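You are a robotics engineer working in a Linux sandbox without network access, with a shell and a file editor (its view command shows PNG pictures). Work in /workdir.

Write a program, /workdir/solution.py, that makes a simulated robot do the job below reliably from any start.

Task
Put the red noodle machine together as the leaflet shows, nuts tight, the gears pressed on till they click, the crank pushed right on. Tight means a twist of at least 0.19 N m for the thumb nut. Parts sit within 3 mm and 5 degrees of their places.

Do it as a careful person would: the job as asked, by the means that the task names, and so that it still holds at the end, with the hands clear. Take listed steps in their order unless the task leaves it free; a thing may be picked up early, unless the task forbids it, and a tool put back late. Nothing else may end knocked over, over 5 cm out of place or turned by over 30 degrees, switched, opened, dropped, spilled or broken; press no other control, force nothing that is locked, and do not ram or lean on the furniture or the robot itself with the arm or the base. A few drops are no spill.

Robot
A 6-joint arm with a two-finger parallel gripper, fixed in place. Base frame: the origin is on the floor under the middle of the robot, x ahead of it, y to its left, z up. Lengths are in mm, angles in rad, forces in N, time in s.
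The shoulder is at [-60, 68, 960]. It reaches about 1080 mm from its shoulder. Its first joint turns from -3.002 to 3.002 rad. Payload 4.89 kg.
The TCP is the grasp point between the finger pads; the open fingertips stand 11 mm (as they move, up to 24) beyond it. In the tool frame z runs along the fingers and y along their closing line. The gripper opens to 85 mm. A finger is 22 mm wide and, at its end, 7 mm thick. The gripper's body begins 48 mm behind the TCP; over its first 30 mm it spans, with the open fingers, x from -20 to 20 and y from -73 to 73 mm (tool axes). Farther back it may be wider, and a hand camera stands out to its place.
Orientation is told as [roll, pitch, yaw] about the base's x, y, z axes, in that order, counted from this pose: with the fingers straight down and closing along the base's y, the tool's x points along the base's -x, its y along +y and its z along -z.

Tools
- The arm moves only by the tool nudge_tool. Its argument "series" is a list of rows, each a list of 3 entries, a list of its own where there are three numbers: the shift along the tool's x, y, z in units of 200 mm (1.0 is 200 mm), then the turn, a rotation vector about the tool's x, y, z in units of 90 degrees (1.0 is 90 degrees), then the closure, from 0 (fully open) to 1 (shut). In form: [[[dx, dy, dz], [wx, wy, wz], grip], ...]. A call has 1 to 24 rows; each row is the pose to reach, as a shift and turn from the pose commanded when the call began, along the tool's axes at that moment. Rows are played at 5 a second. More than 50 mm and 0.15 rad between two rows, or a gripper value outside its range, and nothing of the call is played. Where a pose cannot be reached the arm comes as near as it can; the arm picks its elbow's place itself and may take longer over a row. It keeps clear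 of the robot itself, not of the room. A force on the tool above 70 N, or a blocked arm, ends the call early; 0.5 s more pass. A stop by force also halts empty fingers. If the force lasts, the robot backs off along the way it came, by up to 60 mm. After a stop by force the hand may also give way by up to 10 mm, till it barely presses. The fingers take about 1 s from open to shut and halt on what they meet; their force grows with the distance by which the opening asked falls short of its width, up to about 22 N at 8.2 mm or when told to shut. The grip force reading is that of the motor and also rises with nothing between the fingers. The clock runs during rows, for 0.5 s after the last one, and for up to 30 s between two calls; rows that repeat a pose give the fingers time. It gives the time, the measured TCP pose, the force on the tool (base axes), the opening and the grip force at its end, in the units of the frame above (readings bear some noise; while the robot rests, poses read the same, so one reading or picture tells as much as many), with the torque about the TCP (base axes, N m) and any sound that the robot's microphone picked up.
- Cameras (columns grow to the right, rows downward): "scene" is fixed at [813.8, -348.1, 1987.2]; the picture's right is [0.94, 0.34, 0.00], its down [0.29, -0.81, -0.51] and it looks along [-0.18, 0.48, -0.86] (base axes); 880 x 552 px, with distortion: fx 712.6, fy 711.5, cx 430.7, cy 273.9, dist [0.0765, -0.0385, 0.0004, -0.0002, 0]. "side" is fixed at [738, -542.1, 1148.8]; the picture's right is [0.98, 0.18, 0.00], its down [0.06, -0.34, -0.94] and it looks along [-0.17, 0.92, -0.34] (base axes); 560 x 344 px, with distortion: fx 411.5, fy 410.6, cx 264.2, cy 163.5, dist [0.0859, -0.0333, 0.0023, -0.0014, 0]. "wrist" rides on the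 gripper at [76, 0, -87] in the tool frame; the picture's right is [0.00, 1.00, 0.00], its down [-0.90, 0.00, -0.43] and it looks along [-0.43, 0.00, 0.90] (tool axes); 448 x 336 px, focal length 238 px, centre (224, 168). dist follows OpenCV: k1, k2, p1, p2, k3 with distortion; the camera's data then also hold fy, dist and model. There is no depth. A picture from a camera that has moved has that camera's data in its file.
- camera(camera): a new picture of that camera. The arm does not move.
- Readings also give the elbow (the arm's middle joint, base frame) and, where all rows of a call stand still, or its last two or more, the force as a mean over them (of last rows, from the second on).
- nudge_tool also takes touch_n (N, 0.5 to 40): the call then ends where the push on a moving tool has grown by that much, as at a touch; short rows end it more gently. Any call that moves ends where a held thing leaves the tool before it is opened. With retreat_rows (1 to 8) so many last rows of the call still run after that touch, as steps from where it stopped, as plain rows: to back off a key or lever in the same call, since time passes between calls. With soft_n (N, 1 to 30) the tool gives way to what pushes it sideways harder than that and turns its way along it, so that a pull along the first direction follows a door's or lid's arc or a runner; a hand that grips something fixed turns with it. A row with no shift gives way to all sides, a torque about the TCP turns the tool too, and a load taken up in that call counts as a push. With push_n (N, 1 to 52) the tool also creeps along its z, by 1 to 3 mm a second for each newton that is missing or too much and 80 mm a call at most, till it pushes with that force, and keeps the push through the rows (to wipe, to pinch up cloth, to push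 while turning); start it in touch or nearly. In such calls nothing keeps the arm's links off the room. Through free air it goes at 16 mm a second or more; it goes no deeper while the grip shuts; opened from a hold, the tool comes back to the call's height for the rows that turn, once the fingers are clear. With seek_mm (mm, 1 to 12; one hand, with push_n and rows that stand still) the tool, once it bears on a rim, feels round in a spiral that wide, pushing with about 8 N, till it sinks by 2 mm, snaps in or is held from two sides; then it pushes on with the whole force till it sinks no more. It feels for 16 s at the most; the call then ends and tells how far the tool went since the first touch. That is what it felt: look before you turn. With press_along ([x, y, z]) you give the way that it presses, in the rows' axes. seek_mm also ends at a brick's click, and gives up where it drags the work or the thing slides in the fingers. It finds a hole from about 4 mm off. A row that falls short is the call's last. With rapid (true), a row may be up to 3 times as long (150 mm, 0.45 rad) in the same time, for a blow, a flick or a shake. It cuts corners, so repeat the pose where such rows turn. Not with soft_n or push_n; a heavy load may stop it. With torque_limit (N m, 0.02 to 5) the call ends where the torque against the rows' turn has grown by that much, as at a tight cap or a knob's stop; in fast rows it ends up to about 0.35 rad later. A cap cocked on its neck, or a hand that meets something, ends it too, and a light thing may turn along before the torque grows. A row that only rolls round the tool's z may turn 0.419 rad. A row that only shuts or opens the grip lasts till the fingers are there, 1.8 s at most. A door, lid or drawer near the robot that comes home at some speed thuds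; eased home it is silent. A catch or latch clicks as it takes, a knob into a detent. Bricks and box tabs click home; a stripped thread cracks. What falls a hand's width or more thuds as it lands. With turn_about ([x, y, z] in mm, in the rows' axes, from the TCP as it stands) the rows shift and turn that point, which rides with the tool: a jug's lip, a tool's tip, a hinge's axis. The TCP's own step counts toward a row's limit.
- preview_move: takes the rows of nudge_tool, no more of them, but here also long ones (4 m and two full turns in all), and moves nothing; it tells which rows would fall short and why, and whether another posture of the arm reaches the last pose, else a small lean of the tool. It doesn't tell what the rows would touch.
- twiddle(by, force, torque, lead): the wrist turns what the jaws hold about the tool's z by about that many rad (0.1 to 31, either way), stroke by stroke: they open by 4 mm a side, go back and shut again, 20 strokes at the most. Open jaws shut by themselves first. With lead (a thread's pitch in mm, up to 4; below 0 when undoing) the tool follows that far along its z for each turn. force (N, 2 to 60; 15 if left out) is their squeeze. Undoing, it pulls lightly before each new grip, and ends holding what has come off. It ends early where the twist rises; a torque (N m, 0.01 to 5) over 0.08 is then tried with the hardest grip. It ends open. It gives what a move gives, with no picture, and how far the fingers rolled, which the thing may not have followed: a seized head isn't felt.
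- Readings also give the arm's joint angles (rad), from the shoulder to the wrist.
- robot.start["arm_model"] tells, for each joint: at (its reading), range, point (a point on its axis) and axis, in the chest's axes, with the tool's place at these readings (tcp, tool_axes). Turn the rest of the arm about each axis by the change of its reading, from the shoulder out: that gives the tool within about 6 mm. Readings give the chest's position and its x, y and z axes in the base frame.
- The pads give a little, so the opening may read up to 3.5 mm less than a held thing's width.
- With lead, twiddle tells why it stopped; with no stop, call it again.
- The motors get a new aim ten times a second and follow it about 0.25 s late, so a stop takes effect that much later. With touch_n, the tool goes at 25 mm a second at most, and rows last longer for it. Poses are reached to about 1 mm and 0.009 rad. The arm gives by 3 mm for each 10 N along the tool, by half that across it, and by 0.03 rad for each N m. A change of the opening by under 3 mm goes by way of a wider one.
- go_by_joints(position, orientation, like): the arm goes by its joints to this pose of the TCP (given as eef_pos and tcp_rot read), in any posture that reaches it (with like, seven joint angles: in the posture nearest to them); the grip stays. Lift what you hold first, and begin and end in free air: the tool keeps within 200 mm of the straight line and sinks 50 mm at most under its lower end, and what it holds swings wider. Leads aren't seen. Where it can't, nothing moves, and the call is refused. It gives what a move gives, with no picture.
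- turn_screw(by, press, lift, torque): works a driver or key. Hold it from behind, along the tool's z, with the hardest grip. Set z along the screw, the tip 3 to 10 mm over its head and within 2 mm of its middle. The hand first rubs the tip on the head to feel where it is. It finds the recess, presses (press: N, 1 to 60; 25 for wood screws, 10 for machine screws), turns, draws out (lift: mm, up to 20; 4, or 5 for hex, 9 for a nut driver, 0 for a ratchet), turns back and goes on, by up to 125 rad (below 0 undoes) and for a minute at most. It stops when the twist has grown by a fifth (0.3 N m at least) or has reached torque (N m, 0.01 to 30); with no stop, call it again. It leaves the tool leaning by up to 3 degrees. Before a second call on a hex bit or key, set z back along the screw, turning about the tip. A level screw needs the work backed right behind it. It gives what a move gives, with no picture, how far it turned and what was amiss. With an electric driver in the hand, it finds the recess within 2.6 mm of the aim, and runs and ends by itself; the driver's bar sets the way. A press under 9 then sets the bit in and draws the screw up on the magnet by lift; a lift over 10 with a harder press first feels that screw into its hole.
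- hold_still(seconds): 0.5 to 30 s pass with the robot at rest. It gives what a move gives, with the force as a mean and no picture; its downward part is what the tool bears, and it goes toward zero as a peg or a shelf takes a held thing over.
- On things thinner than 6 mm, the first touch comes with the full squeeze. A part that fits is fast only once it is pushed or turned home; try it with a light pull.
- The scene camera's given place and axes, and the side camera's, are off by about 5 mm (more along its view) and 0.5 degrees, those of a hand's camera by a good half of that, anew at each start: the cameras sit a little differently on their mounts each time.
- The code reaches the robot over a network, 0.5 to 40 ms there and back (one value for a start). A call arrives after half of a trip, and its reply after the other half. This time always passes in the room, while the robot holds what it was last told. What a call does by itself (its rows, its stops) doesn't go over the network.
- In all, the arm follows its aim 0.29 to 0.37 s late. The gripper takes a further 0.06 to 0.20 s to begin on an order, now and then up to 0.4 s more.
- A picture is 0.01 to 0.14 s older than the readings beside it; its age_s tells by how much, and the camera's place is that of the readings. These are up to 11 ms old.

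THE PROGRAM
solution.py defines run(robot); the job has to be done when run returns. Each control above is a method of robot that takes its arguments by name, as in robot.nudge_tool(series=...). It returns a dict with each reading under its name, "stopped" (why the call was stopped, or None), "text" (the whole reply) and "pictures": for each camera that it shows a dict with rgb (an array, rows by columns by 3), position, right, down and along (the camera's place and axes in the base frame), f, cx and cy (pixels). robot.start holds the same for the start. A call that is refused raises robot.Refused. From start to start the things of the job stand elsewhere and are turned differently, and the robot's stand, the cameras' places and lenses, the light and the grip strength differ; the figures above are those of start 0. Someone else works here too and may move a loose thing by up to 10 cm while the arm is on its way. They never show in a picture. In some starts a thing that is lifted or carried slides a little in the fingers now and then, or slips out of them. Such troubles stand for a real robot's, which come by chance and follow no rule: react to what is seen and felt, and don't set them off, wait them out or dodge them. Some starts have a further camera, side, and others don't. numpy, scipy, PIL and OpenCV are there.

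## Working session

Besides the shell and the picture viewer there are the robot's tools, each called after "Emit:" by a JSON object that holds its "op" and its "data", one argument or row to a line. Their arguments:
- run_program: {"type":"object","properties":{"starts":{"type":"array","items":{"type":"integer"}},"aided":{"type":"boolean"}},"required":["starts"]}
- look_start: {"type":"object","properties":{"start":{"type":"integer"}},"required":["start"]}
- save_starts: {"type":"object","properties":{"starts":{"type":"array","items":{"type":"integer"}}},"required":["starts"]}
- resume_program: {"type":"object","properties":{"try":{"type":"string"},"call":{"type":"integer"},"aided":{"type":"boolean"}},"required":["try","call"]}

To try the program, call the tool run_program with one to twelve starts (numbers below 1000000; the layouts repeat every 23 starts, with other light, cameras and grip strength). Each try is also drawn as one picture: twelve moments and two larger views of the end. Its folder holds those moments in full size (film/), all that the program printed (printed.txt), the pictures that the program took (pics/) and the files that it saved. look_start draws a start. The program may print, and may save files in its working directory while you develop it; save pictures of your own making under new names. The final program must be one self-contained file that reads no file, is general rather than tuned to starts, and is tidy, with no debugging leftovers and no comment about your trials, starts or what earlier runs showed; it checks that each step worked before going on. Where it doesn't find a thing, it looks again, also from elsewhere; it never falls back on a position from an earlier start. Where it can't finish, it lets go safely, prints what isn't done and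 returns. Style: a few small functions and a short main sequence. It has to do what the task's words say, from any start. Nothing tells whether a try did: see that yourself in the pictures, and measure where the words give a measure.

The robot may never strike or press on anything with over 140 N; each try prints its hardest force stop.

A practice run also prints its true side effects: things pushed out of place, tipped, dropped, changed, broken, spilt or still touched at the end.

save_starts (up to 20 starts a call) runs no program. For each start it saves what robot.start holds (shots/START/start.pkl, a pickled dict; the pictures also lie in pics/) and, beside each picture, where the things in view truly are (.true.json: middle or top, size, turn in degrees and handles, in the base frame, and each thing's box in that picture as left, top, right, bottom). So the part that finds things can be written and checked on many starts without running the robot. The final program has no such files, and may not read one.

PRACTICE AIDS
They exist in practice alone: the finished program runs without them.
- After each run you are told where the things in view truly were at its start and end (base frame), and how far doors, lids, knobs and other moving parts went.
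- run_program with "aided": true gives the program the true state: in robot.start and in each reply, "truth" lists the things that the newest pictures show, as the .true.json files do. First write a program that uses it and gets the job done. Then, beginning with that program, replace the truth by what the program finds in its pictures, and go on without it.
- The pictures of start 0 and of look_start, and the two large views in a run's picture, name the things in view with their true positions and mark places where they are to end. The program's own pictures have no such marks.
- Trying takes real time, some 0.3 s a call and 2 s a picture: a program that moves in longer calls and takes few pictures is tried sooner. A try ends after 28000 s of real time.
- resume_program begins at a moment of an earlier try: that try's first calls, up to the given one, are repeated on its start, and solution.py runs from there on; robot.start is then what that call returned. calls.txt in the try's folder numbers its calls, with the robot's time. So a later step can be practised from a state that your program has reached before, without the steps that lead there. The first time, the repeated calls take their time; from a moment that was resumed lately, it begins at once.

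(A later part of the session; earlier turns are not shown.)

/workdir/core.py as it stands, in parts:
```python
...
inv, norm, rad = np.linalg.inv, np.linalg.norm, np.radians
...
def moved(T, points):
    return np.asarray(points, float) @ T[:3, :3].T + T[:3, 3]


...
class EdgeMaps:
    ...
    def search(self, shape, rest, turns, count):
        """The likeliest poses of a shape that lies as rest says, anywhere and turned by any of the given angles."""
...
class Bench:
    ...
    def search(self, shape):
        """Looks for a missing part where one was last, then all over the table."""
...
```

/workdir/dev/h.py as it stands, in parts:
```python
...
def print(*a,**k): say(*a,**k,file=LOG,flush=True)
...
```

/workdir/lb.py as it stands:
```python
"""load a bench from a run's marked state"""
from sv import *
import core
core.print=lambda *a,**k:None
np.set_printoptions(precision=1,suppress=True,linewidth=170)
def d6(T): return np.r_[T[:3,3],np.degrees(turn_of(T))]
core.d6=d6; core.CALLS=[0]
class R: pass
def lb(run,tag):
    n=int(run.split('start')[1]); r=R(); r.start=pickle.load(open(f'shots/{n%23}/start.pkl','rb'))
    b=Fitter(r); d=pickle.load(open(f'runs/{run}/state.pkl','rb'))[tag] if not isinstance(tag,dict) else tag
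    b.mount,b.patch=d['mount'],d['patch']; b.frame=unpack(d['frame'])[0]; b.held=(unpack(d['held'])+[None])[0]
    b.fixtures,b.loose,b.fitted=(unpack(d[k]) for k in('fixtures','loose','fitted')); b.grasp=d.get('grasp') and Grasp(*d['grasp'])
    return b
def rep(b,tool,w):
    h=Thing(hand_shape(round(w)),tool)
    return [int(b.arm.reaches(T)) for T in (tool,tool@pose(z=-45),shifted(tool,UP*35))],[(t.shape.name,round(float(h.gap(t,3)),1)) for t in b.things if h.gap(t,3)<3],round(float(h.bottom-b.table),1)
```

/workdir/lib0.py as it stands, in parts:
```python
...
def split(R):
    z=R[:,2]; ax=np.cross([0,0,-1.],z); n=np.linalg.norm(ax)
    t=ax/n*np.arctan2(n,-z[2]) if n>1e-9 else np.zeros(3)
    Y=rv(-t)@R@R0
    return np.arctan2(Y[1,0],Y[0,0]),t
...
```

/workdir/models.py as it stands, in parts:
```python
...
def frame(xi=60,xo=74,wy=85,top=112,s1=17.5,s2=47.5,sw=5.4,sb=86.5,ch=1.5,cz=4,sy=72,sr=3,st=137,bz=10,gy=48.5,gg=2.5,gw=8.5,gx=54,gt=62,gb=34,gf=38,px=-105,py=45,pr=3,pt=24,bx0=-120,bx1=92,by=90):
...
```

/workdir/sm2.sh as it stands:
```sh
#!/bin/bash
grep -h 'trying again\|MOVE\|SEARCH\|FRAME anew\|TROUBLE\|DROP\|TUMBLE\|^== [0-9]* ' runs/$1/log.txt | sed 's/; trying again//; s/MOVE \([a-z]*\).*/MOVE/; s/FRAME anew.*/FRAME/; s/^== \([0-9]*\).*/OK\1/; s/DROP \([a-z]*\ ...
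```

Emit:
{"op": "run_program", "data": {
  "starts": [46,47,48,49,50,51,52,53,54,55,56,57],
  "aided": false
}}

```text
start 46: the program ran to its end; ended at 1240 s after 644 calls; force stops 0; side effects: nm bar1 on the floor; picture: runs/026_start46/film.png
truly, at the start (base frame, mm): machine frame middle [575.0, 326.0, 808.0], turned -138.0 degrees; roller wiper middle [384.0, 668.0, 762.0], turned -45.0 degrees; roller wiper middle [408.0, 692.0, 762.0], turned -45.0 degrees; drive roller middle [324.0, 602.0, 764.0], turned 45.0 degrees; smooth roller middle [249.0, 544.0, 764.0], turned 45.0 degrees; ribbed roller middle [349.0, 643.0, 764.0], turned 45.0 degrees; ribbed roller middle [282.0, 577.0, 764.0], turned 45.0 degrees; bearing bar middle [935.0, 383.0, 758.0], turned -12.0 degrees; bearing bar middle [776.0, 256.0, 762.0], turned -45.0 degrees; hopper middle [580.0, 554.0, 760.0], turned 148.0 degrees; gear guard middle [795.0, 83.0, 795.0], turned -38.0 degrees; crank middle [941.0, 234.0, 754.0], turned 45.0 degrees; gear middle [758.0, 150.0, 765.0], turned -100.0 degrees; gear middle [789.0, 182.0, 765.0], turned -99.0 degrees; gear middle [821.0, 214.0, 765.0], turned -98.0 degrees; gear middle [853.0, 246.0, 765.0], turned -97.0 degrees
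truly, at the end (base frame, mm): machine frame middle [575.0, 326.0, 808.0], turned -138.0 degrees; roller wiper middle [531.0, 349.0, 803.0], turned -138.0 degrees; roller wiper middle [594.0, 281.0, 803.0], turned -138.0 degrees; drive roller middle [528.0, 347.0, 834.0], turned -48.0 degrees; smooth roller middle [556.0, 332.0, 834.0], turned -48.0 degrees; ribbed roller middle [579.0, 307.0, 834.0], turned -48.0 degrees; ribbed roller middle [599.0, 285.0, 834.0], turned -48.0 degrees; bearing bar middle [513.0, 270.0, 857.0], turned -138.0 degrees; bearing bar middle [364.0, -329.0, 7.0], turned 113.0 degrees; hopper middle [580.0, 554.0, 760.0], turned 148.0 degrees; gear guard middle [795.0, 83.0, 795.0], turned -38.0 degrees; crank middle [941.0, 234.0, 754.0], turned 45.0 degrees; gear middle [758.0, 150.0, 765.0], turned -104.0 degrees; gear middle [789.0, 182.0, 765.0], turned -104.0 degrees; gear middle [821.0, 214.0, 765.0], turned -103.0 degrees; gear middle [853.0, 246.0, 765.0], turned -102.0 degrees
TROUBLE no bar was found 7
cpu 392

start 47: the program ran to its end; ended at 1056 s after 521 calls; force stops 0; side effects: none; picture: runs/026_start47/film.png
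truly, at the start (base frame, mm): machine frame middle [512.0, 354.0, 808.0], turned -44.0 degrees; roller wiper middle [420.0, 629.0, 762.0], turned -47.0 degrees; roller wiper middle [445.0, 652.0, 762.0], turned -47.0 degrees; drive roller middle [359.0, 564.0, 764.0], turned 43.0 degrees; smooth roller middle [283.0, 508.0, 764.0], turned 43.0 degrees; ribbed roller middle [385.0, 605.0, 764.0], turned 43.0 degrees; ribbed roller middle [317.0, 540.0, 764.0], turned 43.0 degrees; bearing bar middle [813.0, -21.0, 761.0], turned 40.0 degrees; bearing bar middle [1021.0, 375.0, 758.0], turned 118.0 degrees; hopper middle [485.0, 690.0, 764.0], turned -47.0 degrees; gear guard middle [952.0, 7.0, 791.0], turned 156.0 degrees; crank middle [977.0, 199.0, 754.0], turned 45.0 degrees; gear middle [793.0, 115.0, 765.0], turned -98.0 degrees; gear middle [825.0, 147.0, 765.0], turned -98.0 degrees; gear middle [857.0, 179.0, 765.0], turned -98.0 degrees; gear middle [888.0, 210.0, 765.0], turned -98.0 degrees
truly, at the end (base frame, mm): machine frame middle [512.0, 354.0, 808.0], turned -44.0 degrees; roller wiper middle [492.0, 308.0, 803.0], turned -43.0 degrees; roller wiper middle [556.0, 377.0, 803.0], turned -43.0 degrees; drive roller middle [495.0, 306.0, 834.0], turned 46.0 degrees; smooth roller middle [507.0, 335.0, 834.0], turned 46.0 degrees; ribbed roller middle [551.0, 382.0, 834.0], turned 46.0 degrees; ribbed roller middle [531.0, 360.0, 834.0], turned 46.0 degrees; bearing bar middle [572.0, 297.0, 857.0], turned 136.0 degrees; bearing bar middle [1021.0, 375.0, 758.0], turned 118.0 degrees; hopper middle [486.0, 690.0, 764.0], turned -47.0 degrees; gear guard middle [952.0, 7.0, 791.0], turned 156.0 degrees; crank middle [977.0, 199.0, 754.0],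 turned 45.0 degrees; gear middle [793.0, 115.0, 765.0], turned -102.0 degrees; gear middle [825.0, 147.0, 765.0], turned -102.0 degrees; gear middle [857.0, 179.0, 765.0], turned -102.0 degrees; gear middle [888.0, 210.0, 765.0], turned -102.0 degrees
TROUBLE no bar was found 7
cpu 425

start 48: the program ran to its end; ended at 1596 s after 566 calls; force stops 0; side effects: none; picture: runs/026_start48/film.png
truly, at the start (base frame, mm): machine frame middle [652.0, -255.0, 808.0], turned -164.0 degrees; roller wiper middle [742.0, 37.0, 762.0], turned -90.0 degrees; roller wiper middle [776.0, 36.0, 762.0], turned -90.0 degrees; drive roller middle [653.0, 32.0, 764.0], turned 0.0 degrees; smooth roller middle [559.0, 44.0, 764.0], turned 0.0 degrees; ribbed roller middle [700.0, 43.0, 764.0], turned 0.0 degrees; ribbed roller middle [606.0, 43.0, 764.0], turned 0.0 degrees; bearing bar middle [745.0, -501.0, 762.0], turned 94.0 degrees; bearing bar middle [720.0, -408.0, 758.0], turned -89.0 degrees; hopper middle [976.0, 109.0, 760.0], turned -67.0 degrees; gear guard middle [706.0, -710.0, 791.0], turned 77.0 degrees; crank middle [831.0, -650.0, 754.0], turned 0.0 degrees; gear middle [642.0, -579.0, 765.0], turned -142.0 degrees; gear middle [687.0, -579.0, 765.0], turned -143.0 degrees; gear middle [732.0, -579.0, 765.0], turned -145.0 degrees; gear middle [777.0, -579.0, 765.0], turned -141.0 degrees
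truly, at the end (base frame, mm): machine frame middle [652.0, -255.0, 808.0], turned -164.0 degrees; roller wiper middle [624.0, -214.0, 803.0], turned -164.0 degrees; roller wiper middle [649.0, -304.0, 803.0], turned 16.0 degrees; drive roller middle [618.0, -216.0, 834.0], turned -74.0 degrees; smooth roller middle [638.0, -240.0, 834.0], turned -74.0 degrees; ribbed roller middle [649.0, -274.0, 834.0], turned -74.0 degrees; ribbed roller middle [657.0, -302.0, 834.0], turned -74.0 degrees; bearing bar middle [572.0, -278.0, 857.0], turned 16.0 degrees; bearing bar middle [702.0, -241.0, 857.0], turned 16.0 degrees; hopper middle [976.0, 109.0, 760.0], turned -67.0 degrees; gear guard middle [706.0, -710.0, 791.0], turned 77.0 degrees; crank middle [831.0, -650.0, 754.0], turned 0.0 degrees; gear middle [642.0, -579.0, 765.0], turned -150.0 degrees; gear middle [687.0, -579.0, 765.0], turned -151.0 degrees; gear middle [732.0, -579.0, 765.0], turned -151.0 degrees; gear middle [777.0, -579.0, 765.0], turned -141.0 degrees
TROUBLE there is no good way to grip the thumb nut 11
cpu 347

start 49: the program ran to its end; ended at 3605 s after 1487 calls; force stops 0; side effects: none; picture: runs/026_start49/film.png
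truly, at the start (base frame, mm): machine frame middle [649.0, 321.0, 808.0], turned -28.0 degrees; roller wiper middle [458.0, 514.0, 762.0], turned -47.0 degrees; roller wiper middle [483.0, 538.0, 762.0], turned -47.0 degrees; drive roller middle [396.0, 450.0, 764.0], turned 43.0 degrees; smooth roller middle [320.0, 394.0, 764.0], turned 43.0 degrees; ribbed roller middle [423.0, 490.0, 764.0], turned 43.0 degrees; ribbed roller middle [354.0, 426.0, 764.0], turned 43.0 degrees; bearing bar middle [816.0, 146.0, 762.0], turned -45.0 degrees; bearing bar middle [669.0, 107.0, 758.0], turned 145.0 degrees; hopper middle [669.0, 735.0, 760.0], turned -99.0 degrees; gear guard middle [999.0, -76.0, 791.0], turned -48.0 degrees; crank middle [1012.0, 93.0, 754.0], turned 45.0 degrees; gear middle [828.0, 9.0, 765.0], turned -97.0 degrees; gear middle [860.0, 41.0, 765.0], turned -97.0 degrees; gear middle [892.0, 72.0, 765.0], turned -97.0 degrees; gear middle [924.0, 104.0, 765.0], turned -97.0 degrees
truly, at the end (base frame, mm): machine frame middle [649.0, 321.0, 808.0], turned -28.0 degrees; roller wiper middle [641.0, 272.0, 803.0], turned -28.0 degrees; roller wiper middle [686.0, 354.0, 803.0], turned -28.0 degrees; drive roller middle [691.0, 352.0, 834.0], turned 61.0 degrees; smooth roller middle [650.0, 301.0, 834.0], turned 61.0 degrees; ribbed roller middle [636.0, 275.0, 834.0], turned -119.0 degrees; ribbed roller middle [666.0, 331.0, 834.0], turned 61.0 degrees; bearing bar middle [605.0, 346.0, 857.0], turned -28.0 degrees; bearing bar middle [723.0, 282.0, 857.0], turned 151.0 degrees; hopper middle [648.0, 286.0, 874.0], turned 151.0 degrees; gear guard middle [575.0, 362.0, 805.0], turned -29.0 degrees; crank middle [758.0, 249.0, 753.0],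 turned 90.0 degrees; gear middle [611.0, 395.0, 834.0], turned 61.0 degrees; gear middle [597.0, 369.0, 834.0], turned -119.0 degrees; gear middle [581.0, 339.0, 834.0], turned 61.0 degrees; gear middle [566.0, 312.0, 834.0], turned -119.0 degrees
TROUBLE the crank could not be put in 18
cpu 950

start 50: the program ran to its end; ended at 1655 s after 659 calls; force stops 0; side effects: none; picture: runs/026_start50/film.png
truly, at the start (base frame, mm): machine frame middle [746.0, -137.0, 808.0], turned 66.0 degrees; roller wiper middle [858.0, 159.0, 762.0], turned -87.0 degrees; roller wiper middle [892.0, 161.0, 762.0], turned -87.0 degrees; drive roller middle [769.0, 150.0, 764.0], turned 3.0 degrees; smooth roller middle [675.0, 158.0, 764.0], turned 3.0 degrees; ribbed roller middle [816.0, 164.0, 764.0], turned 3.0 degrees; ribbed roller middle [722.0, 160.0, 764.0], turned 3.0 degrees; bearing bar middle [798.0, -362.0, 762.0], turned 83.0 degrees; bearing bar middle [899.0, -424.0, 762.0], turned -98.0 degrees; hopper middle [947.0, 163.0, 764.0], turned -87.0 degrees; gear guard middle [788.0, -563.0, 795.0], turned -90.0 degrees; crank middle [931.0, -550.0, 754.0], turned 0.0 degrees; gear middle [742.0, -479.0, 765.0], turned -142.0 degrees; gear middle [787.0, -479.0, 765.0], turned -142.0 degrees; gear middle [832.0, -479.0, 765.0], turned -142.0 degrees; gear middle [877.0, -479.0, 765.0], turned -142.0 degrees
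truly, at the end (base frame, mm): machine frame middle [746.0, -137.0, 808.0], turned 65.0 degrees; drive roller middle [798.0, -137.0, 834.0], turned 155.0 degrees; smooth roller middle [766.0, -135.0, 834.0], turned 155.0 degrees; ribbed roller middle [707.0, -109.0, 834.0], turned 155.0 degrees; ribbed roller middle [734.0, -120.0, 834.0], turned 156.0 degrees; bearing bar middle [781.0, -61.0, 857.0], turned 65.0 degrees; bearing bar middle [725.0, -183.0, 857.0], turned -115.0 degrees; hopper middle [947.0, 163.0, 764.0], turned -87.0 degrees; gear guard middle [788.0, -562.0, 795.0], turned -90.0 degrees; crank middle [931.0, -550.0, 754.0], turned 0.0 degrees; gear middle [742.0, -479.0, 765.0], turned -155.0 degrees; gear middle [787.0, -479.0, 765.0], turned -155.0 degrees; gear middle [832.0, -479.0, 765.0], turned -155.0 degrees; gear middle [877.0, -479.0, 765.0], turned -155.0 degrees; thumb nut middle [79.0, 195.0, 53.0], turned 59.0 degrees; thumb nut middle [715.0, -31.0, 871.0], turned 128.0 degrees
TROUBLE no thumb nut was found 11
cpu 279

start 51: the program ran to its end; ended at 2442 s after 965 calls; force stops 0; side effects: none; picture: runs/026_start51/film.png
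truly, at the start (base frame, mm): machine frame middle [627.0, -243.0, 808.0], turned 167.0 degrees; roller wiper middle [697.0, 70.0, 762.0], turned -88.0 degrees; roller wiper middle [731.0, 71.0, 762.0], turned -88.0 degrees; drive roller middle [608.0, 63.0, 764.0], turned 2.0 degrees; smooth roller middle [514.0, 72.0, 764.0], turned 2.0 degrees; ribbed roller middle [655.0, 76.0, 764.0], turned 2.0 degrees; ribbed roller middle [561.0, 73.0, 764.0], turned 2.0 degrees; bearing bar middle [680.0, -424.0, 762.0], turned -90.0 degrees; bearing bar middle [680.0, -468.0, 762.0], turned -90.0 degrees; hopper middle [786.0, 72.0, 764.0], turned -88.0 degrees; gear guard middle [638.0, -612.0, 795.0], turned -90.0 degrees; crank middle [781.0, -600.0, 754.0], turned 0.0 degrees; gear middle [592.0, -529.0, 765.0], turned -142.0 degrees; gear middle [637.0, -529.0, 765.0], turned -142.0 degrees; gear middle [682.0, -529.0, 765.0], turned -142.0 degrees; gear middle [727.0, -529.0, 765.0], turned -141.0 degrees
truly, at the end (base frame, mm): machine frame middle [627.0, -243.0, 808.0], turned 167.0 degrees; roller wiper middle [600.0, -285.0, 803.0], turned -13.0 degrees; drive roller middle [617.0, -193.0, 834.0], turned -103.0 degrees; smooth roller middle [622.0, -224.0, 834.0], turned -103.0 degrees; ribbed roller middle [614.0, -257.0, 834.0], turned -103.0 degrees; ribbed roller middle [608.0, -287.0, 834.0], turned -103.0 degrees; bearing bar middle [677.0, -255.0, 857.0], turned 167.0 degrees; bearing bar middle [547.0, -225.0, 857.0], turned 167.0 degrees; hopper middle [787.0, 73.0, 764.0], turned -88.0 degrees; gear guard middle [987.0, -175.0, 780.0], turned 13.0 degrees; crank middle [946.0, -244.0, 771.0], turned -18.0 degrees; gear middle [976.0, -345.0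, 752.0], turned -53.0 degrees; gear middle [826.0, -278.0, 752.0], turned -50.0 degrees; gear middle [935.0, -402.0, 750.0], turned 172.0 degrees; gear middle [509.0, 320.0, 752.0], turned -174.0 degrees; thumb nut middle [693.0, -184.0, 871.0], turned 171.0 degrees
TROUBLE the gear could not be put in 12
cpu 915

start 52: the program ran to its end; ended at 1942 s after 789 calls; force stops 0; side effects: none; picture: runs/026_start52/film.png
truly, at the start (base frame, mm): machine frame middle [608.0, 361.0, 808.0], turned 43.0 degrees; roller wiper middle [489.0, 634.0, 762.0], turned -47.0 degrees; roller wiper middle [514.0, 657.0, 762.0], turned -47.0 degrees; drive roller middle [427.0, 569.0, 764.0], turned 43.0 degrees; smooth roller middle [350.0, 514.0, 764.0], turned 43.0 degrees; ribbed roller middle [453.0, 610.0, 764.0], turned 43.0 degrees; ribbed roller middle [384.0, 546.0, 764.0], turned 43.0 degrees; bearing bar middle [890.0, 307.0, 762.0], turned -51.0 degrees; bearing bar middle [952.0, 308.0, 762.0], turned 140.0 degrees; hopper middle [554.0, 694.0, 764.0], turned -47.0 degrees; gear guard middle [1020.0, -7.0, 791.0], turned 93.0 degrees; crank middle [1047.0, 199.0, 754.0], turned 45.0 degrees; gear middle [864.0, 115.0, 765.0], turned -97.0 degrees; gear middle [896.0, 147.0, 765.0], turned -97.0 degrees; gear middle [927.0, 179.0, 765.0], turned -97.0 degrees; gear middle [959.0, 210.0, 765.0], turned -97.0 degrees
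truly, at the end (base frame, mm): machine frame middle [608.0, 361.0, 808.0], turned 43.0 degrees; roller wiper middle [652.0, 338.0, 803.0], turned -137.0 degrees; roller wiper middle [587.0, 406.0, 803.0], turned 43.0 degrees; drive roller middle [655.0, 340.0, 834.0], turned 133.0 degrees; smooth roller middle [627.0, 355.0, 834.0], turned 133.0 degrees; ribbed roller middle [604.0, 381.0, 834.0], turned 133.0 degrees; ribbed roller middle [584.0, 402.0, 834.0], turned 133.0 degrees; bearing bar middle [668.0, 418.0, 857.0], turned 43.0 degrees; bearing bar middle [570.0, 326.0, 857.0], turned 43.0 degrees; hopper middle [641.0, 348.0, 874.0], turned -138.0 degrees; gear guard middle [546.0, 304.0, 805.0], turned 43.0 degrees; crank middle [735.0, 415.0, 804.0], turned -154.0 degrees; gear middle [546.0, 327.0, 834.0], turned 134.0 degrees; gear middle [569.0, 301.0, 834.0], turned 133.0 degrees; gear middle [588.0, 278.0, 834.0], turned 133.0 degrees; gear middle [526.0, 348.0, 834.0], turned 133.0 degrees
cpu 162

start 53: the program ran to its end; ended at 1906 s after 829 calls; force stops 0; side effects: none; picture: runs/026_start53/film.png
truly, at the start (base frame, mm): machine frame middle [585.0, -331.0, 808.0], turned -136.0 degrees; roller wiper middle [826.0, -79.0, 762.0], turned -137.0 degrees; roller wiper middle [849.0, -104.0, 762.0], turned -137.0 degrees; drive roller middle [760.0, -18.0, 764.0], turned -47.0 degrees; smooth roller middle [704.0, 58.0, 764.0], turned -47.0 degrees; ribbed roller middle [801.0, -44.0, 764.0], turned -47.0 degrees; ribbed roller middle [737.0, 24.0, 764.0], turned -47.0 degrees; bearing bar middle [601.0, -599.0, 758.0], turned 22.0 degrees; bearing bar middle [491.0, -722.0, 758.0], turned -41.0 degrees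; hopper middle [887.0, -144.0, 764.0], turned -137.0 degrees; gear guard middle [413.0, -247.0, 791.0], turned -72.0 degrees; crank middle [411.0, -623.0, 754.0], turned -45.0 degrees; gear middle [327.0, -439.0, 765.0], turned 166.0 degrees; gear middle [359.0, -471.0, 765.0], turned 165.0 degrees; gear middle [391.0, -503.0, 765.0], turned 169.0 degrees; gear middle [422.0, -535.0, 765.0], turned -169.0 degrees
truly, at the end (base frame, mm): machine frame middle [585.0, -331.0, 808.0], turned -136.0 degrees; roller wiper middle [541.0, -309.0, 803.0], turned -136.0 degrees; roller wiper middle [606.0, -376.0, 803.0], turned 44.0 degrees; drive roller middle [538.0, -311.0, 834.0], turned 134.0 degrees; smooth roller middle [566.0, -326.0, 834.0], turned -46.0 degrees; ribbed roller middle [610.0, -372.0, 834.0], turned -46.0 degrees; ribbed roller middle [589.0, -350.0, 834.0], turned -46.0 degrees; bearing bar middle [621.0, -296.0, 857.0], turned -136.0 degrees; bearing bar middle [525.0, -388.0, 857.0], turned 44.0 degrees; hopper middle [551.0, -319.0, 874.0], turned 44.0 degrees; gear guard middle [645.0, -272.0, 805.0], turned -136.0 degrees; crank middle [459.0, -388.0, 804.0], turned 21.0 degrees; gear middle [667.0, -317.0, 834.0], turned -46.0 degrees; gear middle [647.0, -296.0, 834.0], turned 134.0 degrees; gear middle [623.0, -271.0, 834.0], turned -46.0 degrees; gear middle [603.0, -249.0, 834.0], turned 134.0 degrees
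cpu 154

start 54: the program ran to its end; ended at 2297 s after 1016 calls; force stops 0; side effects: none; picture: runs/026_start54/film.png
truly, at the start (base frame, mm): machine frame middle [830.0, -149.0, 808.0], turned 65.0 degrees; roller wiper middle [843.0, 151.0, 762.0], turned -94.0 degrees; roller wiper middle [876.0, 149.0, 762.0], turned -94.0 degrees; drive roller middle [753.0, 152.0, 764.0], turned -4.0 degrees; smooth roller middle [660.0, 169.0, 764.0], turned -4.0 degrees; ribbed roller middle [801.0, 160.0, 764.0], turned -4.0 degrees; ribbed roller middle [707.0, 166.0, 764.0], turned -4.0 degrees; bearing bar middle [836.0, -374.0, 762.0], turned -91.0 degrees; bearing bar middle [835.0, -418.0, 762.0], turned -91.0 degrees; hopper middle [931.0, 146.0, 764.0], turned -94.0 degrees; gear guard middle [790.0, -562.0, 795.0], turned -91.0 degrees; crank middle [933.0, -552.0, 754.0], turned -1.0 degrees; gear middle [746.0, -478.0, 765.0], turned -143.0 degrees; gear middle [791.0, -479.0, 765.0], turned -143.0 degrees; gear middle [836.0, -480.0, 765.0], turned -143.0 degrees; gear middle [881.0, -481.0, 765.0], turned -143.0 degrees
truly, at the end (base frame, mm): machine frame middle [830.0, -149.0, 808.0], turned 65.0 degrees; roller wiper middle [880.0, -153.0, 803.0], turned -115.0 degrees; roller wiper middle [794.0, -115.0, 803.0], turned -115.0 degrees; drive roller middle [881.0, -150.0, 834.0], turned -25.0 degrees; smooth roller middle [850.0, -147.0, 834.0], turned 155.0 degrees; ribbed roller middle [819.0, -132.0, 834.0], turned 155.0 degrees; ribbed roller middle [792.0, -119.0, 834.0], turned 155.0 degrees; bearing bar middle [865.0, -73.0, 857.0], turned -115.0 degrees; bearing bar middle [809.0, -195.0, 857.0],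 turned 65.0 degrees; hopper middle [866.0, -147.0, 874.0], turned 65.0 degrees; gear guard middle [795.0, -225.0, 805.0], turned 65.0 degrees; crank middle [927.0, -50.0, 804.0], turned -112.0 degrees; gear middle [786.0, -204.0, 834.0], turned 156.0 degrees; gear middle [817.0, -218.0, 834.0], turned 155.0 degrees; gear middle [843.0, -232.0, 834.0], turned -25.0 degrees; gear middle [759.0, -191.0, 834.0], turned 155.0 degrees
cpu 278

start 55: the program ran to its end; ended at 2207 s after 917 calls; force stops 0; side effects: nm guard on the floor; picture: runs/026_start55/film.png
truly, at the start (base frame, mm): machine frame middle [711.0, -248.0, 808.0], turned -52.0 degrees; roller wiper middle [987.0, -66.0, 762.0], turned -133.0 degrees; roller wiper middle [1012.0, -89.0, 762.0], turned -133.0 degrees; drive roller middle [918.0, -9.0, 764.0], turned -43.0 degrees; smooth roller middle [857.0, 64.0, 764.0], turned -43.0 degrees; ribbed roller middle [960.0, -32.0, 764.0], turned -43.0 degrees; ribbed roller middle [892.0, 32.0, 764.0], turned -43.0 degrees; bearing bar middle [829.0, -407.0, 758.0], turned -48.0 degrees; bearing bar middle [400.0, -627.0, 758.0], turned 151.0 degrees; hopper middle [1052.0, -127.0, 764.0], turned -133.0 degrees; gear guard middle [291.0, -538.0, 791.0], turned -158.0 degrees; crank middle [552.0, -623.0, 754.0], turned -45.0 degrees; gear middle [468.0, -439.0, 765.0], turned 173.0 degrees; gear middle [500.0, -471.0, 765.0], turned 173.0 degrees; gear middle [532.0, -503.0, 765.0], turned 173.0 degrees; gear middle [564.0, -535.0, 765.0], turned 173.0 degrees
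truly, at the end (base frame, mm): machine frame middle [711.0, -248.0, 808.0], turned -52.0 degrees; roller wiper middle [685.0, -290.0, 803.0], turned 128.0 degrees; roller wiper middle [758.0, -233.0, 803.0], turned 128.0 degrees; drive roller middle [688.0, -294.0, 834.0], turned 38.0 degrees; smooth roller middle [704.0, -266.0, 834.0], turned 38.0 degrees; ribbed roller middle [731.0, -245.0, 834.0], turned 38.0 degrees; ribbed roller middle [755.0, -227.0, 834.0], turned 38.0 degrees; bearing bar middle [762.0, -314.0, 857.0], turned -52.0 degrees; bearing bar middle [680.0, -208.0, 857.0], turned -52.0 degrees; hopper middle [1052.0, -127.0, 764.0], turned -133.0 degrees; gear guard middle [251.0, -117.0, 41.0], turned -1.0 degrees; crank middle [553.0, -622.0, 754.0], turned -45.0 degrees; gear middle [682.0, -183.0, 834.0], turned 38.0 degrees; gear middle [706.0, -165.0, 834.0], turned 38.0 degrees; gear middle [656.0, -204.0, 834.0], turned 38.0 degrees; gear middle [632.0, -222.0, 834.0], turned 39.0 degrees
TROUBLE no guard was found 16
cpu 337

start 56: the program ran to its end; ended at 1289 s after 840 calls; force stops 0; side effects: none; picture: runs/026_start56/film.png
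truly, at the start (base frame, mm): machine frame middle [642.0, -193.0, 808.0], turned 97.0 degrees; roller wiper middle [752.0, 78.0, 762.0], turned -88.0 degrees; roller wiper middle [786.0, 79.0, 762.0], turned -88.0 degrees; drive roller middle [663.0, 70.0, 764.0], turned 2.0 degrees; smooth roller middle [568.0, 79.0, 764.0], turned 2.0 degrees; ribbed roller middle [709.0, 83.0, 764.0], turned 2.0 degrees; ribbed roller middle [615.0, 80.0, 764.0], turned 2.0 degrees; bearing bar middle [839.0, -459.0, 762.0], turned 178.0 degrees; bearing bar middle [730.0, -468.0, 762.0], turned -90.0 degrees; hopper middle [953.0, 76.0, 760.0], turned 85.0 degrees; gear guard middle [688.0, -613.0, 795.0], turned -90.0 degrees; crank middle [831.0, -600.0, 754.0], turned 0.0 degrees; gear middle [642.0, -529.0, 765.0], turned -142.0 degrees; gear middle [687.0, -529.0, 765.0], turned -142.0 degrees; gear middle [732.0, -529.0, 765.0], turned -141.0 degrees; gear middle [777.0, -529.0, 765.0], turned -141.0 degrees
truly, at the end (base frame, mm): machine frame middle [642.0, -193.0, 808.0], turned 97.0 degrees; roller wiper middle [687.0, -171.0, 803.0], turned -83.0 degrees; roller wiper middle [594.0, -183.0, 803.0], turned -83.0 degrees; drive roller middle [686.0, -166.0, 834.0], turned -173.0 degrees; smooth roller middle [658.0, -180.0, 834.0], turned -173.0 degrees; ribbed roller middle [624.0, -186.0, 834.0], turned -173.0 degrees; ribbed roller middle [614.0, 83.0, 764.0], turned 2.0 degrees; bearing bar middle [839.0, -459.0, 762.0], turned 178.0 degrees; bearing bar middle [730.0, -468.0, 762.0], turned -90.0 degrees; hopper middle [953.0, 76.0, 760.0], turned 85.0 degrees; gear guard middle [688.0, -613.0, 795.0], turned -90.0 degrees; crank middle [831.0, -600.0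, 754.0], turned 0.0 degrees; gear middle [642.0, -529.0, 765.0], turned -142.0 degrees; gear middle [687.0, -529.0, 765.0], turned -142.0 degrees; gear middle [732.0, -529.0, 765.0], turned -141.0 degrees; gear middle [777.0, -529.0, 765.0], turned -141.0 degrees
TROUBLE the ribbed roller could not be put in 4
cpu 139

start 57: the program ran to its end; ended at 873 s after 504 calls; force stops 0; side effects: none; picture: runs/026_start57/film.png
truly, at the start (base frame, mm): machine frame middle [355.0, -630.0, 808.0], turned -29.0 degrees; roller wiper middle [582.0, -401.0, 762.0], turned -139.0 degrees; roller wiper middle [604.0, -427.0, 762.0], turned -139.0 degrees; drive roller middle [519.0, -337.0, 764.0], turned -49.0 degrees; smooth roller middle [466.0, -258.0, 764.0], turned -49.0 degrees; ribbed roller middle [559.0, -365.0, 764.0], turned -49.0 degrees; ribbed roller middle [497.0, -294.0, 764.0], turned -49.0 degrees; bearing bar middle [216.0, -745.0, 762.0], turned -135.0 degrees; bearing bar middle [286.0, -875.0, 761.0], turned -127.0 degrees; hopper middle [640.0, -468.0, 764.0], turned -139.0 degrees; gear guard middle [142.0, -748.0, 795.0], turned -142.0 degrees; crank middle [163.0, -941.0, 754.0], turned -45.0 degrees; gear middle [79.0, -757.0, 765.0], turned -47.0 degrees; gear middle [111.0, -789.0, 765.0], turned -48.0 degrees; gear middle [143.0, -821.0, 765.0], turned -49.0 degrees; gear middle [175.0, -853.0, 765.0], turned -50.0 degrees
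truly, at the end (base frame, mm): machine frame middle [355.0, -630.0, 808.0], turned -29.0 degrees; roller wiper middle [393.0, -597.0, 803.0], turned -29.0 degrees; roller wiper middle [347.0, -679.0, 803.0], turned -28.0 degrees; drive roller middle [352.0, -682.0, 834.0], turned 61.0 degrees; smooth roller middle [356.0, -651.0, 834.0], turned 61.0 degrees; ribbed roller middle [386.0, -594.0, 834.0], turned 61.0 degrees; ribbed roller middle [373.0, -620.0, 834.0], turned 61.0 degrees; bearing bar middle [216.0, -745.0, 762.0], turned -135.0 degrees; bearing bar middle [286.0, -875.0, 761.0], turned -127.0 degrees; hopper middle [640.0, -469.0, 764.0], turned -139.0 degrees; gear guard middle [142.0, -748.0, 795.0], turned -142.0 degrees; crank middle [163.0, -941.0, 754.0], turned -45.0 degrees; gear middle [79.0, -757.0, 765.0], turned -47.0 degrees; gear middle [111.0, -789.0, 765.0], turned -48.0 degrees; gear middle [143.0, -821.0, 765.0], turned -49.0 degrees; gear middle [175.0, -853.0, 765.0], turned -50.0 degrees
TROUBLE no ribbed roller was found 5
cpu 231
```

```bash
cd /workdir
for s in 46 47 48 49 50 51 52 53 54 55 56 57; do echo "#### $s"; grep -h 'trying again\|MOVE\|SEARCH\|FRAME anew\|TROUBLE\|^== [0-9]* \|leant\|out of reach' runs/026_start$s/log.txt | sed 's/; trying again//; s/MOVE \([a-z]*\).*/MOVE \1/; s/FRAME anew.*/FRAME/; s/^== \([0-9]*\).*/\1/; s/SEARCH \(#[0-9]*\) [a-z ]* \(None\|0\|50\|-50\)/S\1/; s/there is no good way to grip.*/NOGRIP/; s/the .* is not where it was/GONE/; s/the fingers met something.*/MET/; s/\] [0-9.]* -\?[0-9]* >/]/;s/\. / /g; s/.*out of reach.*/REACH/; s/the part slipped.*/SLIP/' | uniq -c | sed 's/^ *1 //' | tr -s ' ' | tr '\n' '|' | cut -c1-1000; echo; done
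```

```text
#### 46
0|the wiper did not go in|1|2|3|4|5|6|SLIP|7| S#422 [-104 269 82.] up [-0.94 -0.01 -0.33] 0.02 -258| S#435 [-79 190 6.] up [-0 1 -0.02] 0.20 170| S#492 [-71 188 22.] up [-0.05 0.03 1 ] 0.18 181| S#505 [104 196 -7.] up [0.01 0.02 1 ] 0.13 183| S#561 [290 160 22.] up [0 0.04 1 ] 0.13 202| S#574 [201 193 21.] up [0 0 1.] 0.14 230| 6 REACH| S#630 [242 180 15.] up [ 0 1 -0.09] 0.21 74| S#643 [256 181 8.] up [ 0.03 1 -0.03] 0.15 85|TROUBLE no bar was found|

#### 47
0|1|2|NOGRIP|3|4|5|6|7|GONE| S#325 [ 87 178 18.] up [-0 -0.03 1 ] 0.14 139| S#382 [-430 208 -5.] up [ 0.02 -0.04 1 ] 0.09 -39| S#395 [ 90 -243 10.] up [-0 1 -0.04] 0.29 230| S#451 [ 19 -234 11.] up [-0 1 -0.04] 0.26 98| S#507 [ -21 -228 11.] up [ 0 1 -0.03] 0.24 168| S#520 [380 172 12.] up [ 0.03 1 -0.09] 0.18 131|TROUBLE no bar was found|

#### 48
0|1|the wiper did not go in|2|3|4|5|6|7|8|9|10|11| 2 NOGRIP| S#565 [-184 151 11.] up [ 0 -0 1.] 0.70 113|TROUBLE NOGRIP|

#### 49
0|1|2|the fingers did not close on the drive roller|the drive roller cannot be gripped as it lies| 2 NOGRIP| S#183 [-200 10 24.] up [-0 -0 1.] 0.24 61| S#239 [297 -9 24.] up [-0 0 1.] 0.40 98|3|4|5|6|7|GONE| S#428 [ 28 206 -10.] up [-0 0.04 1 ] 0.09 57| S#441 [29 63 20.] up [-0.02 0.06 1 ] 0.19 12| S#498 [-208 -21 22.] up [0 0.01 1 ] 0.70 565|8|9|10|11|12|13|14|15|16| MOVE guard|17|18|the crank is not in its seat| S#1053 [-236 -155 13.] up [-0.04 -0.03 -1 ] 0.27 34| S#1066 [-98 -61 13.] up [-0.41 0.26 0.87] 0.46 123|the crank is not in its seat| S#1147 [-231 -155 13.] up [-0.05 -0.02 -1 ] 0.33 66| S#1160 [-114 -74 10.] up [-0 0 1.] 0.52 197| MOVE crank|the crank is not in its seat| S#1312 [-231 -155 14.] up [-0.01 -0.01 -1 ] 0.35 81|the crank cannot be gripped as it lies| 2 NOGRIP| S#1350 [-100 -56 13.] up [-0.41 0.26 0.87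] 0.50 160|the crank is not in its seat| S#1431 [-103 -61 13.] up [-0.36 0.24 0.9 ] 0.50 168|the crank is not in its seat|TROUBLE the crank could not be put in|

#### 50
0|1|2|NOGRIP|3|4|5|6|7|8|SLIP|9|10|11| S#556 [-691 143 26.] up [ 0.97 -0.17 0.14] 0.18 7| S#570 [451 335 29.] up [ 0.69 -0.12 0.72] 0.03 -82|TROUBLE no thumb nut was found|

#### 51
0|1|2|NOGRIP|3|4|5|6|7|8|9|10| 2 MET| 3 the fingers did not close on the thumb nut|SLIP|11| S#565 [-164 91 8.] up [ 0.03 0.01 -1 ] 0.72 143| MOVE thumb|MET| MOVE thumb|MET| MOVE thumb|12| 4 GONE| S#760 [-272 16 33.] up [-0.04 -1 -0.09] 0.45 92|SLIP| S#809 [-103 33 5.] up [-0.53 0.76 -0.37] 0.00 -76| S#866 [-249 -229 12.] up [-0.4 0.02 0.92] 0.51 93| MOVE gear| #920 nudge_tool {'touch_n': 6} F [ 0.5 0.6 -0.5] w 45.2 | the forearm leant on something, up to 82 N hardest press of base, trunk or arm so far: 81 N stops so far: 1 stopped in row 4: the arm was blocked (forearm on something outside); the commanded pose is now the measured one|MET| MOVE gear| #933 nudge_tool {'touch_n': 6} F [-1.4 0 1.1] w 44.9 | the forearm leant on something, up to 78 N hardest press of base, trunk or arm so far: 81 N stops so far: 2 stopped in row 4: the arm was blocked (forearm on something outside); the commanded pose is now the measured one|MET| MOVE gear| #962 nudge_tool {} F [ 0.6 0 -0.8] w 35.8 | the wr

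#### 52
0|1|2|3|4|5|6|7|8|9|10|11|12|13|14|15|16|17|18|19|

#### 53
0|the wiper did not go in|1|2|3|4|5|6|7|8|9|10|11|12|13|14|15|16|17|18|19|

#### 54
0|1|2|NOGRIP|3|4|5|6|7|8|9|10|GONE|11| S#486 [-250 71 11.] up [-0 -0 1.] 0.81 147|12|13|14|15|16| 2 the guard did not go in|17|18| MOVE crank|19|

#### 55
0|1|2|the drive roller did not go in|3|4|5|6|7|8|9|10|11|12|13|14|GONE|15| S#714 [-300 7 25.] up [ 0.03 0.74 -0.67] 0.48 79|16|SLIP|TROUBLE no guard was found|

#### 56
0|1|2|3|4|the ribbed roller is not in its seat| 7 the ribbed roller did not go in|TROUBLE the ribbed roller could not be put in|

#### 57
0|SLIP|1| S#138 [289 -40 22.] up [-0.01 0 1 ] 0.68 308|2|3|4|5|the ribbed roller is not in its seat|REACH| S#443 [-558 210 60.] up [ 0.27 -0.25 0.93] 0.11 -146| 11 REACH| S#503 [-532 225 -30.] up [ 0.03 -0.47 0.88] 0.23 -26|TROUBLE no ribbed roller was found|REACH|
```

```bash
cd /workdir; f(){ echo "#### $1"; grep -v '      frame\|twiddle\|  home' runs/026_start$1/log.txt | grep -B$3 -A$4 -m1 "$2" | cut -c1-210; }; f 46 slipped 7 2; f 50 slipped 6 2; f 55 slipped 7 1; f 57 slipped 6 1; f 47 'not where' 5 1;  f 56 'not in its seat' 16 14; f 57 'not in its seat' 14 2
```

```text
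#### 46
== 6 call 341 cpu 117
   confirm bar [-0.1 -0.4  0.7] z 29.3 0.65 0.70 [-0.  0. -0.]
  take bar tilt 4 cost 0.08 (14, 28)
   confirm bar [ 0.   0.1 -0.5] z 28.8 0.58 0.50 [-0.2  0.1 -0. ]
   #359 held [ 0.  -0.   0.  -0.  -0.  -0.5] 46 [ 0.1 -0.1  0.5  0.  -0.8 -0.5] 61 w14.4
== 6h call 359 cpu 120
   #360 nudge_tool {} F [-0.1  0.9  0.1] w 0.1 |  heard: thud stopped in row 19: the held thing left the tool; the commanded pose is now the measured one
the part slipped out of the fingers; trying again
   #361 nudge_tool {} F [0.7 0.1 0. ] w 8.0 | mean force: [-0.09, 0.16, -0.1]  heard: thud
   confirm bar [-0.2 -0.8  1.7] z 25.7 0.58 0.62 [ 0. -0.  0.]
#### 50
   confirm thumb nut [-0.4  0.6 -0.2] z -0.0 0.62 0.65 [-0.2  0.1 -0. ]
  take thumb nut tilt 0 cost 0.00 (25.8, 39.8)
   confirm thumb nut [-0.1  0.   0. ] z 0.0 0.56 0.48 [-0.1  0.1  0. ]
   #358 held [-0.  0. -0.  0.  0. -0.] 4 [-0.3  0.  -0.   0.   3.2 -0. ] 13 w25.6
== 8h call 358 cpu 179
   #360 nudge_tool {} F [-0.3  0.7 -0.8] w 0.0 |  heard: thud, thud stopped in row 14: the held thing left the tool; the commanded pose is now the measured one
the part slipped out of the fingers; trying again
   confirm thumb nut [ 0.1  0.3 -0. ] z 4.0 0.67 0.61 [-0.  -0.2  0. ]
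  take thumb nut tilt 0 cost 0.00 (25.8, 39.8)
#### 55
== 16 call 750 cpu 192
   confirm guard [ 0.3  0.1 -0.3] z -0.9 0.65 0.57 [-0.1 -0.1  0. ]
  take guard tilt 0 cost 0.06 (20.5, 34.5)
   confirm guard [-0.   0.   0.9] z -0.0 0.60 0.60 [ 0.1 -0.1 -0. ]
   #768 held [ 0.1  0.3  0.  -0.  -0.   0.1] 73 [ 3.8  0.2 -0.2 -0.  -2.4 -0. ] 87 w20.8
== 16h call 768 cpu 194
   #769 nudge_tool {} F [ 0.6  0.8 -1.2] w 0.0 |  heard: thud stopped in row 19: the held thing left the tool; the commanded pose is now the measured one
the part slipped out of the fingers; trying again
TROUBLE no guard was found
#### 57
  stock 0 1 4
== 0 call 63 cpu 100
   confirm wiper [ 0.3  0.3 -0.8] z 38.0 0.60 0.61 [0.5 0.3 0. ]
  take wiper tilt 0 cost 0.00 (4, 18)
   confirm wiper [0. 0. 0.] z 38.0 0.56 0.52 [0. 0. 0.]
   #77 nudge_tool {} F [-0.2  0.3  0.3] w 0.0 |  stopped in row 7: the held thing left the tool; the commanded pose is now the measured one
the part slipped out of the fingers; trying again
   confirm wiper [ 0.5  0.3 -0.8] z 38.0 0.53 0.61 [-0.2 -0.3 -0. ]
#### 47
  at bar [ 0.6  0.3 -0.5  0.4 -0.2 -0.1] tilt 2 short 0
  pushed [ 0.6  0.5 -0.5  0.4 -0.2 -0.1] [-2.1, -1.5, 6.7] [0.02, -0.02, 0.04]
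  inspect 1 [ 0.5 -0.1  0. ] 0.55
== 7 call 290 cpu 179
   confirm bar [-3.6 -3.5 -7.7] z 23.0 0.00 0.13 [2.9 0.  0. ]
the bar is not where it was; trying again
  SEARCH #325 bar None [ 87. 178.  18.] up [-0.   -0.03  1.  ] 0.17 186 > 0.14 139
#### 56
   #190 nudge_tool {'touch_n': 5} F [-0.1  0.6 -2.9] w 28.0 |  stopped in row 19: 
  at smooth roller [-0.2  0.2  1.   0.1 -0.1 -0. ] tilt 46 short 0
  pushed [-0.2  0.2  0.9 -0.3 -0.1  0.1] [-1.0, 0.4, 4.7] [-0.07, -0.07, 0.0]
  inspect 1 [ 0.4 -0.3  0.5] 0.56
== 4 call 195 cpu 102
   confirm ribbed roller [-0.1  0.1 -1.1] z 24.0 0.37 0.36 [-0.   0.1  0. ]
  take ribbed roller tilt 0 cost 0.00 (28.2, 42.2)
   confirm ribbed roller [-0.1  0.3  1.1] z 25.0 0.36 0.36 [-0.1 -0.1 -0. ]
   #213 held [-0.   0.   0.   0.   0.   0.1] 11 [0.2 0.  0.2 0.  0.8 0.1] 20 w28.3
== 4h call 213 cpu 105
   #217 held [-0.   0.  -0.   0.   0.  -0.1] 10 [ 0.6 -0.   0.2  0.   1.7 -0. ] 16 w28.3
   #220 held [-0.  -0.1 -0.  -0.   0.  -0. ] 11 [ 0.5 -0.1 -0.1 -0.   1.2  0. ] 18 w28.3
  at ribbed roller [-0.   0.2  3.   0.1  0.6 -0. ] tilt 30 short 4
  pushed [-0.   0.2  3.   0.1  0.6 -0. ] [-0.7, -0.1, -2.4] [0.0, 0.01, -0.03]
  inspect 1 [-0.4 -0.3  1.3] 0.29
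  inspect 4 [-0.1 -0.9 -0.7] 0.29
the ribbed roller is not in its seat; trying again
   confirm ribbed roller [ 0.5  1.6 -0.8] z 24.0 0.33 0.33 [0.  0.1 0. ]
  take ribbed roller tilt 0 cost 0.00 (28.2, 42.2)
   confirm ribbed roller [-0.2  0.1 -0. ] z 24.0 0.31 0.35 [-0.1  0.1 -0. ]
   #260 held [-0.  -0.1  0.   0.  -0.   0. ] 10 [-1.3 -0.  -0.   0.   0.2  0.1] 21 w27.8
== 4h call 260 cpu 108
   #264 held [ 0.  -0.  -0.  -0.  -0.  -0.1] -2 [-0.  -0.1 -0.   0.   2.7 -0.1] 15 w27.8
   #267 held [ 0.   0.  -0.   0.  -0.   0.1] -4 [ 0.  -0.  -0.   0.   2.7  0.1] 14 w27.8
   #270 nudge_tool {'touch_n': 5} F [-0.4 -1.3 -3.2] w 27.8 |  stopped in row 7: 
  at ribbed roller [ 0.2  0.2 28.7  0.  -0.  -0. ] tilt 30 short 4
  pushed [-0.2  0.3 27.8 -0.4 -0.1 -0. ] [0.2, -1.4, 5.1] [-0.14, -0.01, -0.04]
   #275 held [ 0. -0. -0.  0. -0.  0.] -4 [-1.2 -0.  -0.1 -0.   0.8  0. ] 17 w27.8
   #278 nudge_tool {'touch_n': 5} F [ 1.1 -0.1 -2.4] w 27.8 |  stopped in row 8: 
  at ribbed roller [ 1.2  0.1 27.5 -0.4  0.3 -0. ] tilt 30 short 4
  pushed [ 1.3  0.8 26.8 -0.2  0.  -0. ] [0.1, -1.4, 3.3] [0.04, 0.03, 0.0]
#### 57
  inspect 1 [0.9 0.  0.2] 0.25
  inspect 4 [0.9 1.  0.6] 0.30
== 5 call 282 cpu 149
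   confirm ribbed roller [ 0.6 -0.2 -1.2] z 24.0 0.38 0.37 [ 0.   0.1 -0. ]
  take ribbed roller tilt 0 cost 0.00 (28.2, 42.2)
   confirm ribbed roller [-0.2 -0.   0. ] z 24.0 0.35 0.40 [-0.1 -0.   0. ]
   #298 held [-0.   0.1 -0.  -0.   0.   0. ] 21 [-0.   0.1  0.1 -0.   0.3  0. ] 24 w27.8
== 5h call 298 cpu 151
   #302 held [-0.   0.  -0.  -0.   0.   0.1] 13 [ 0.8  0.  -0.1 -0.   2.4  0. ] 21 w27.8
   #305 held [ 0.  -0.   0.  -0.   0.  -0.1] 16 [ 0.1 -0.   0.1 -0.   0.4 -0.1] 18 w27.8
  at ribbed roller [-0.4 -0.4  0.1 -0.  -0.  -0. ] tilt 45 short 0
  pushed [-0.3 -0.4 -0.  -0.3  0.1 -0. ] [0.1, -0.4, 4.3] [0.09, 0.18, 0.03]
  inspect 1 [0.8 0.  0.7] 0.28
  inspect 4 [-0.2  0.6  1.3] 0.25
the ribbed roller is not in its seat; trying again
   #441 nudge_tool {} F [0.1 1.  0.2] w 85.3 | out of reach, approached as far as the arm can: row 12 (row 12: the arm would meet the robot's body; short by 5.0 mm and 0.14 rad) 
  SEARCH #443 ribbed roller 50 [-558.  210.   60.] up [ 0.27 -0.25  0.93] 0.28 50 > 0.11 -146
```

```bash
cd /workdir; export OMP_NUM_THREADS=1 OPENBLAS_NUM_THREADS=1; cat > t58.py <<'E'
from lb import *
import re,glob
for f in sorted(glob.glob('runs/02[026]*/full.txt')+glob.glob('runs/017*/full.txt')):
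    run=f.split('/')[1]; B=re.split(r'\n(?=#\d+ )',open(f).read())
    def g(b,k): return np.array(eval(re.search(k+r': (.*)',b)[1]))
    for i,blk in enumerate(B):
        if 'left the tool' in blk:
            b=lb(run,0); P=lambda x:moved(inv(b.patch),g(x,'eef_pos')).round().astype(int).tolist()
            j=i-1
            while g(B[j-1],'grip_force')>5 and g(B[j-1],'width')>1: j-=1
            print(run,blk[:5],'w',g(B[j],'width'),'grip at',P(B[j]),'prev',P(B[i-1]),'lost at',P(blk),'dt grip %.1f call %.1f'%(g(blk,'time_s')-g(B[j],'time_s'),g(blk,'time_s')-g(B[i-1],'time_s')),re.search(r'row \d+',blk)[0],'yaw',g(B[i-1],'tcp_rot')[2],g(blk,'tcp_rot')[2],'frame',moved(inv(b.patch),b.frame.centre).round())
E
python3 t58.py; ls runs/026_start46; 
```

```text
022_start36 #272  w 14.1 grip at [-251, 2, 44] prev [-251, 2, 44] lost at [-251, 2, 77] dt grip 2.3 call 2.3 row 7 yaw -0.003 -0.003 frame [ 1. 51. 68.]
022_start41 #687  w 21.2 grip at [-471, 52, 124] prev [-471, 52, 158] lost at [-267, 80, 252] dt grip 6.1 call 2.9 row 10 yaw -2.789 -3.051 frame [13. 76. 68.]
022_start45 #348  w 25.5 grip at [-81, 191, 30] prev [-81, 191, 65] lost at [-71, 189, 191] dt grip 5.3 call 2.3 row 8 yaw -0.201 -0.461 frame [74. 99. 68.]
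026_start46 #360  w 14.4 grip at [-263, -33, 45] prev [-262, -32, 80] lost at [-63, 139, 185] dt grip 8.4 call 5.3 row 19 yaw 0.792 -0.834 frame [-69.  56.  68.]
026_start50 #360  w 25.6 grip at [-141, 126, 29] prev [7, 105, 189] lost at [92, 93, 189] dt grip 12.1 call 3.2 row 14 yaw -1.037 0.455 frame [25. 56. 68.]
026_start51 #780  w 17.7 grip at [-262, 7, 50] prev [5, -114, 141] lost at [7, -72, 186] dt grip 9.7 call 1.7 row 5 yaw -0.234 -0.262 frame [-12.  22.  68.]
026_start55 #769  w 20.8 grip at [-500, 117, 121] prev [-500, 117, 157] lost at [-55, 93, 299] dt grip 7.8 call 4.8 row 19 yaw -1.192 0.393 frame [ 7. 10. 68.]
026_start57 #77 n w 4.1 grip at [290, -41, 48] prev [290, -41, 48] lost at [289, -40, 81] dt grip 2.3 call 2.3 row 7 yaw -2.435 -2.435 frame [-33. -40.  68.]
calls.txt
film
film.png
full.txt
log.txt
pics
printed.txt
solution.py
state.pkl
views.pkl
```

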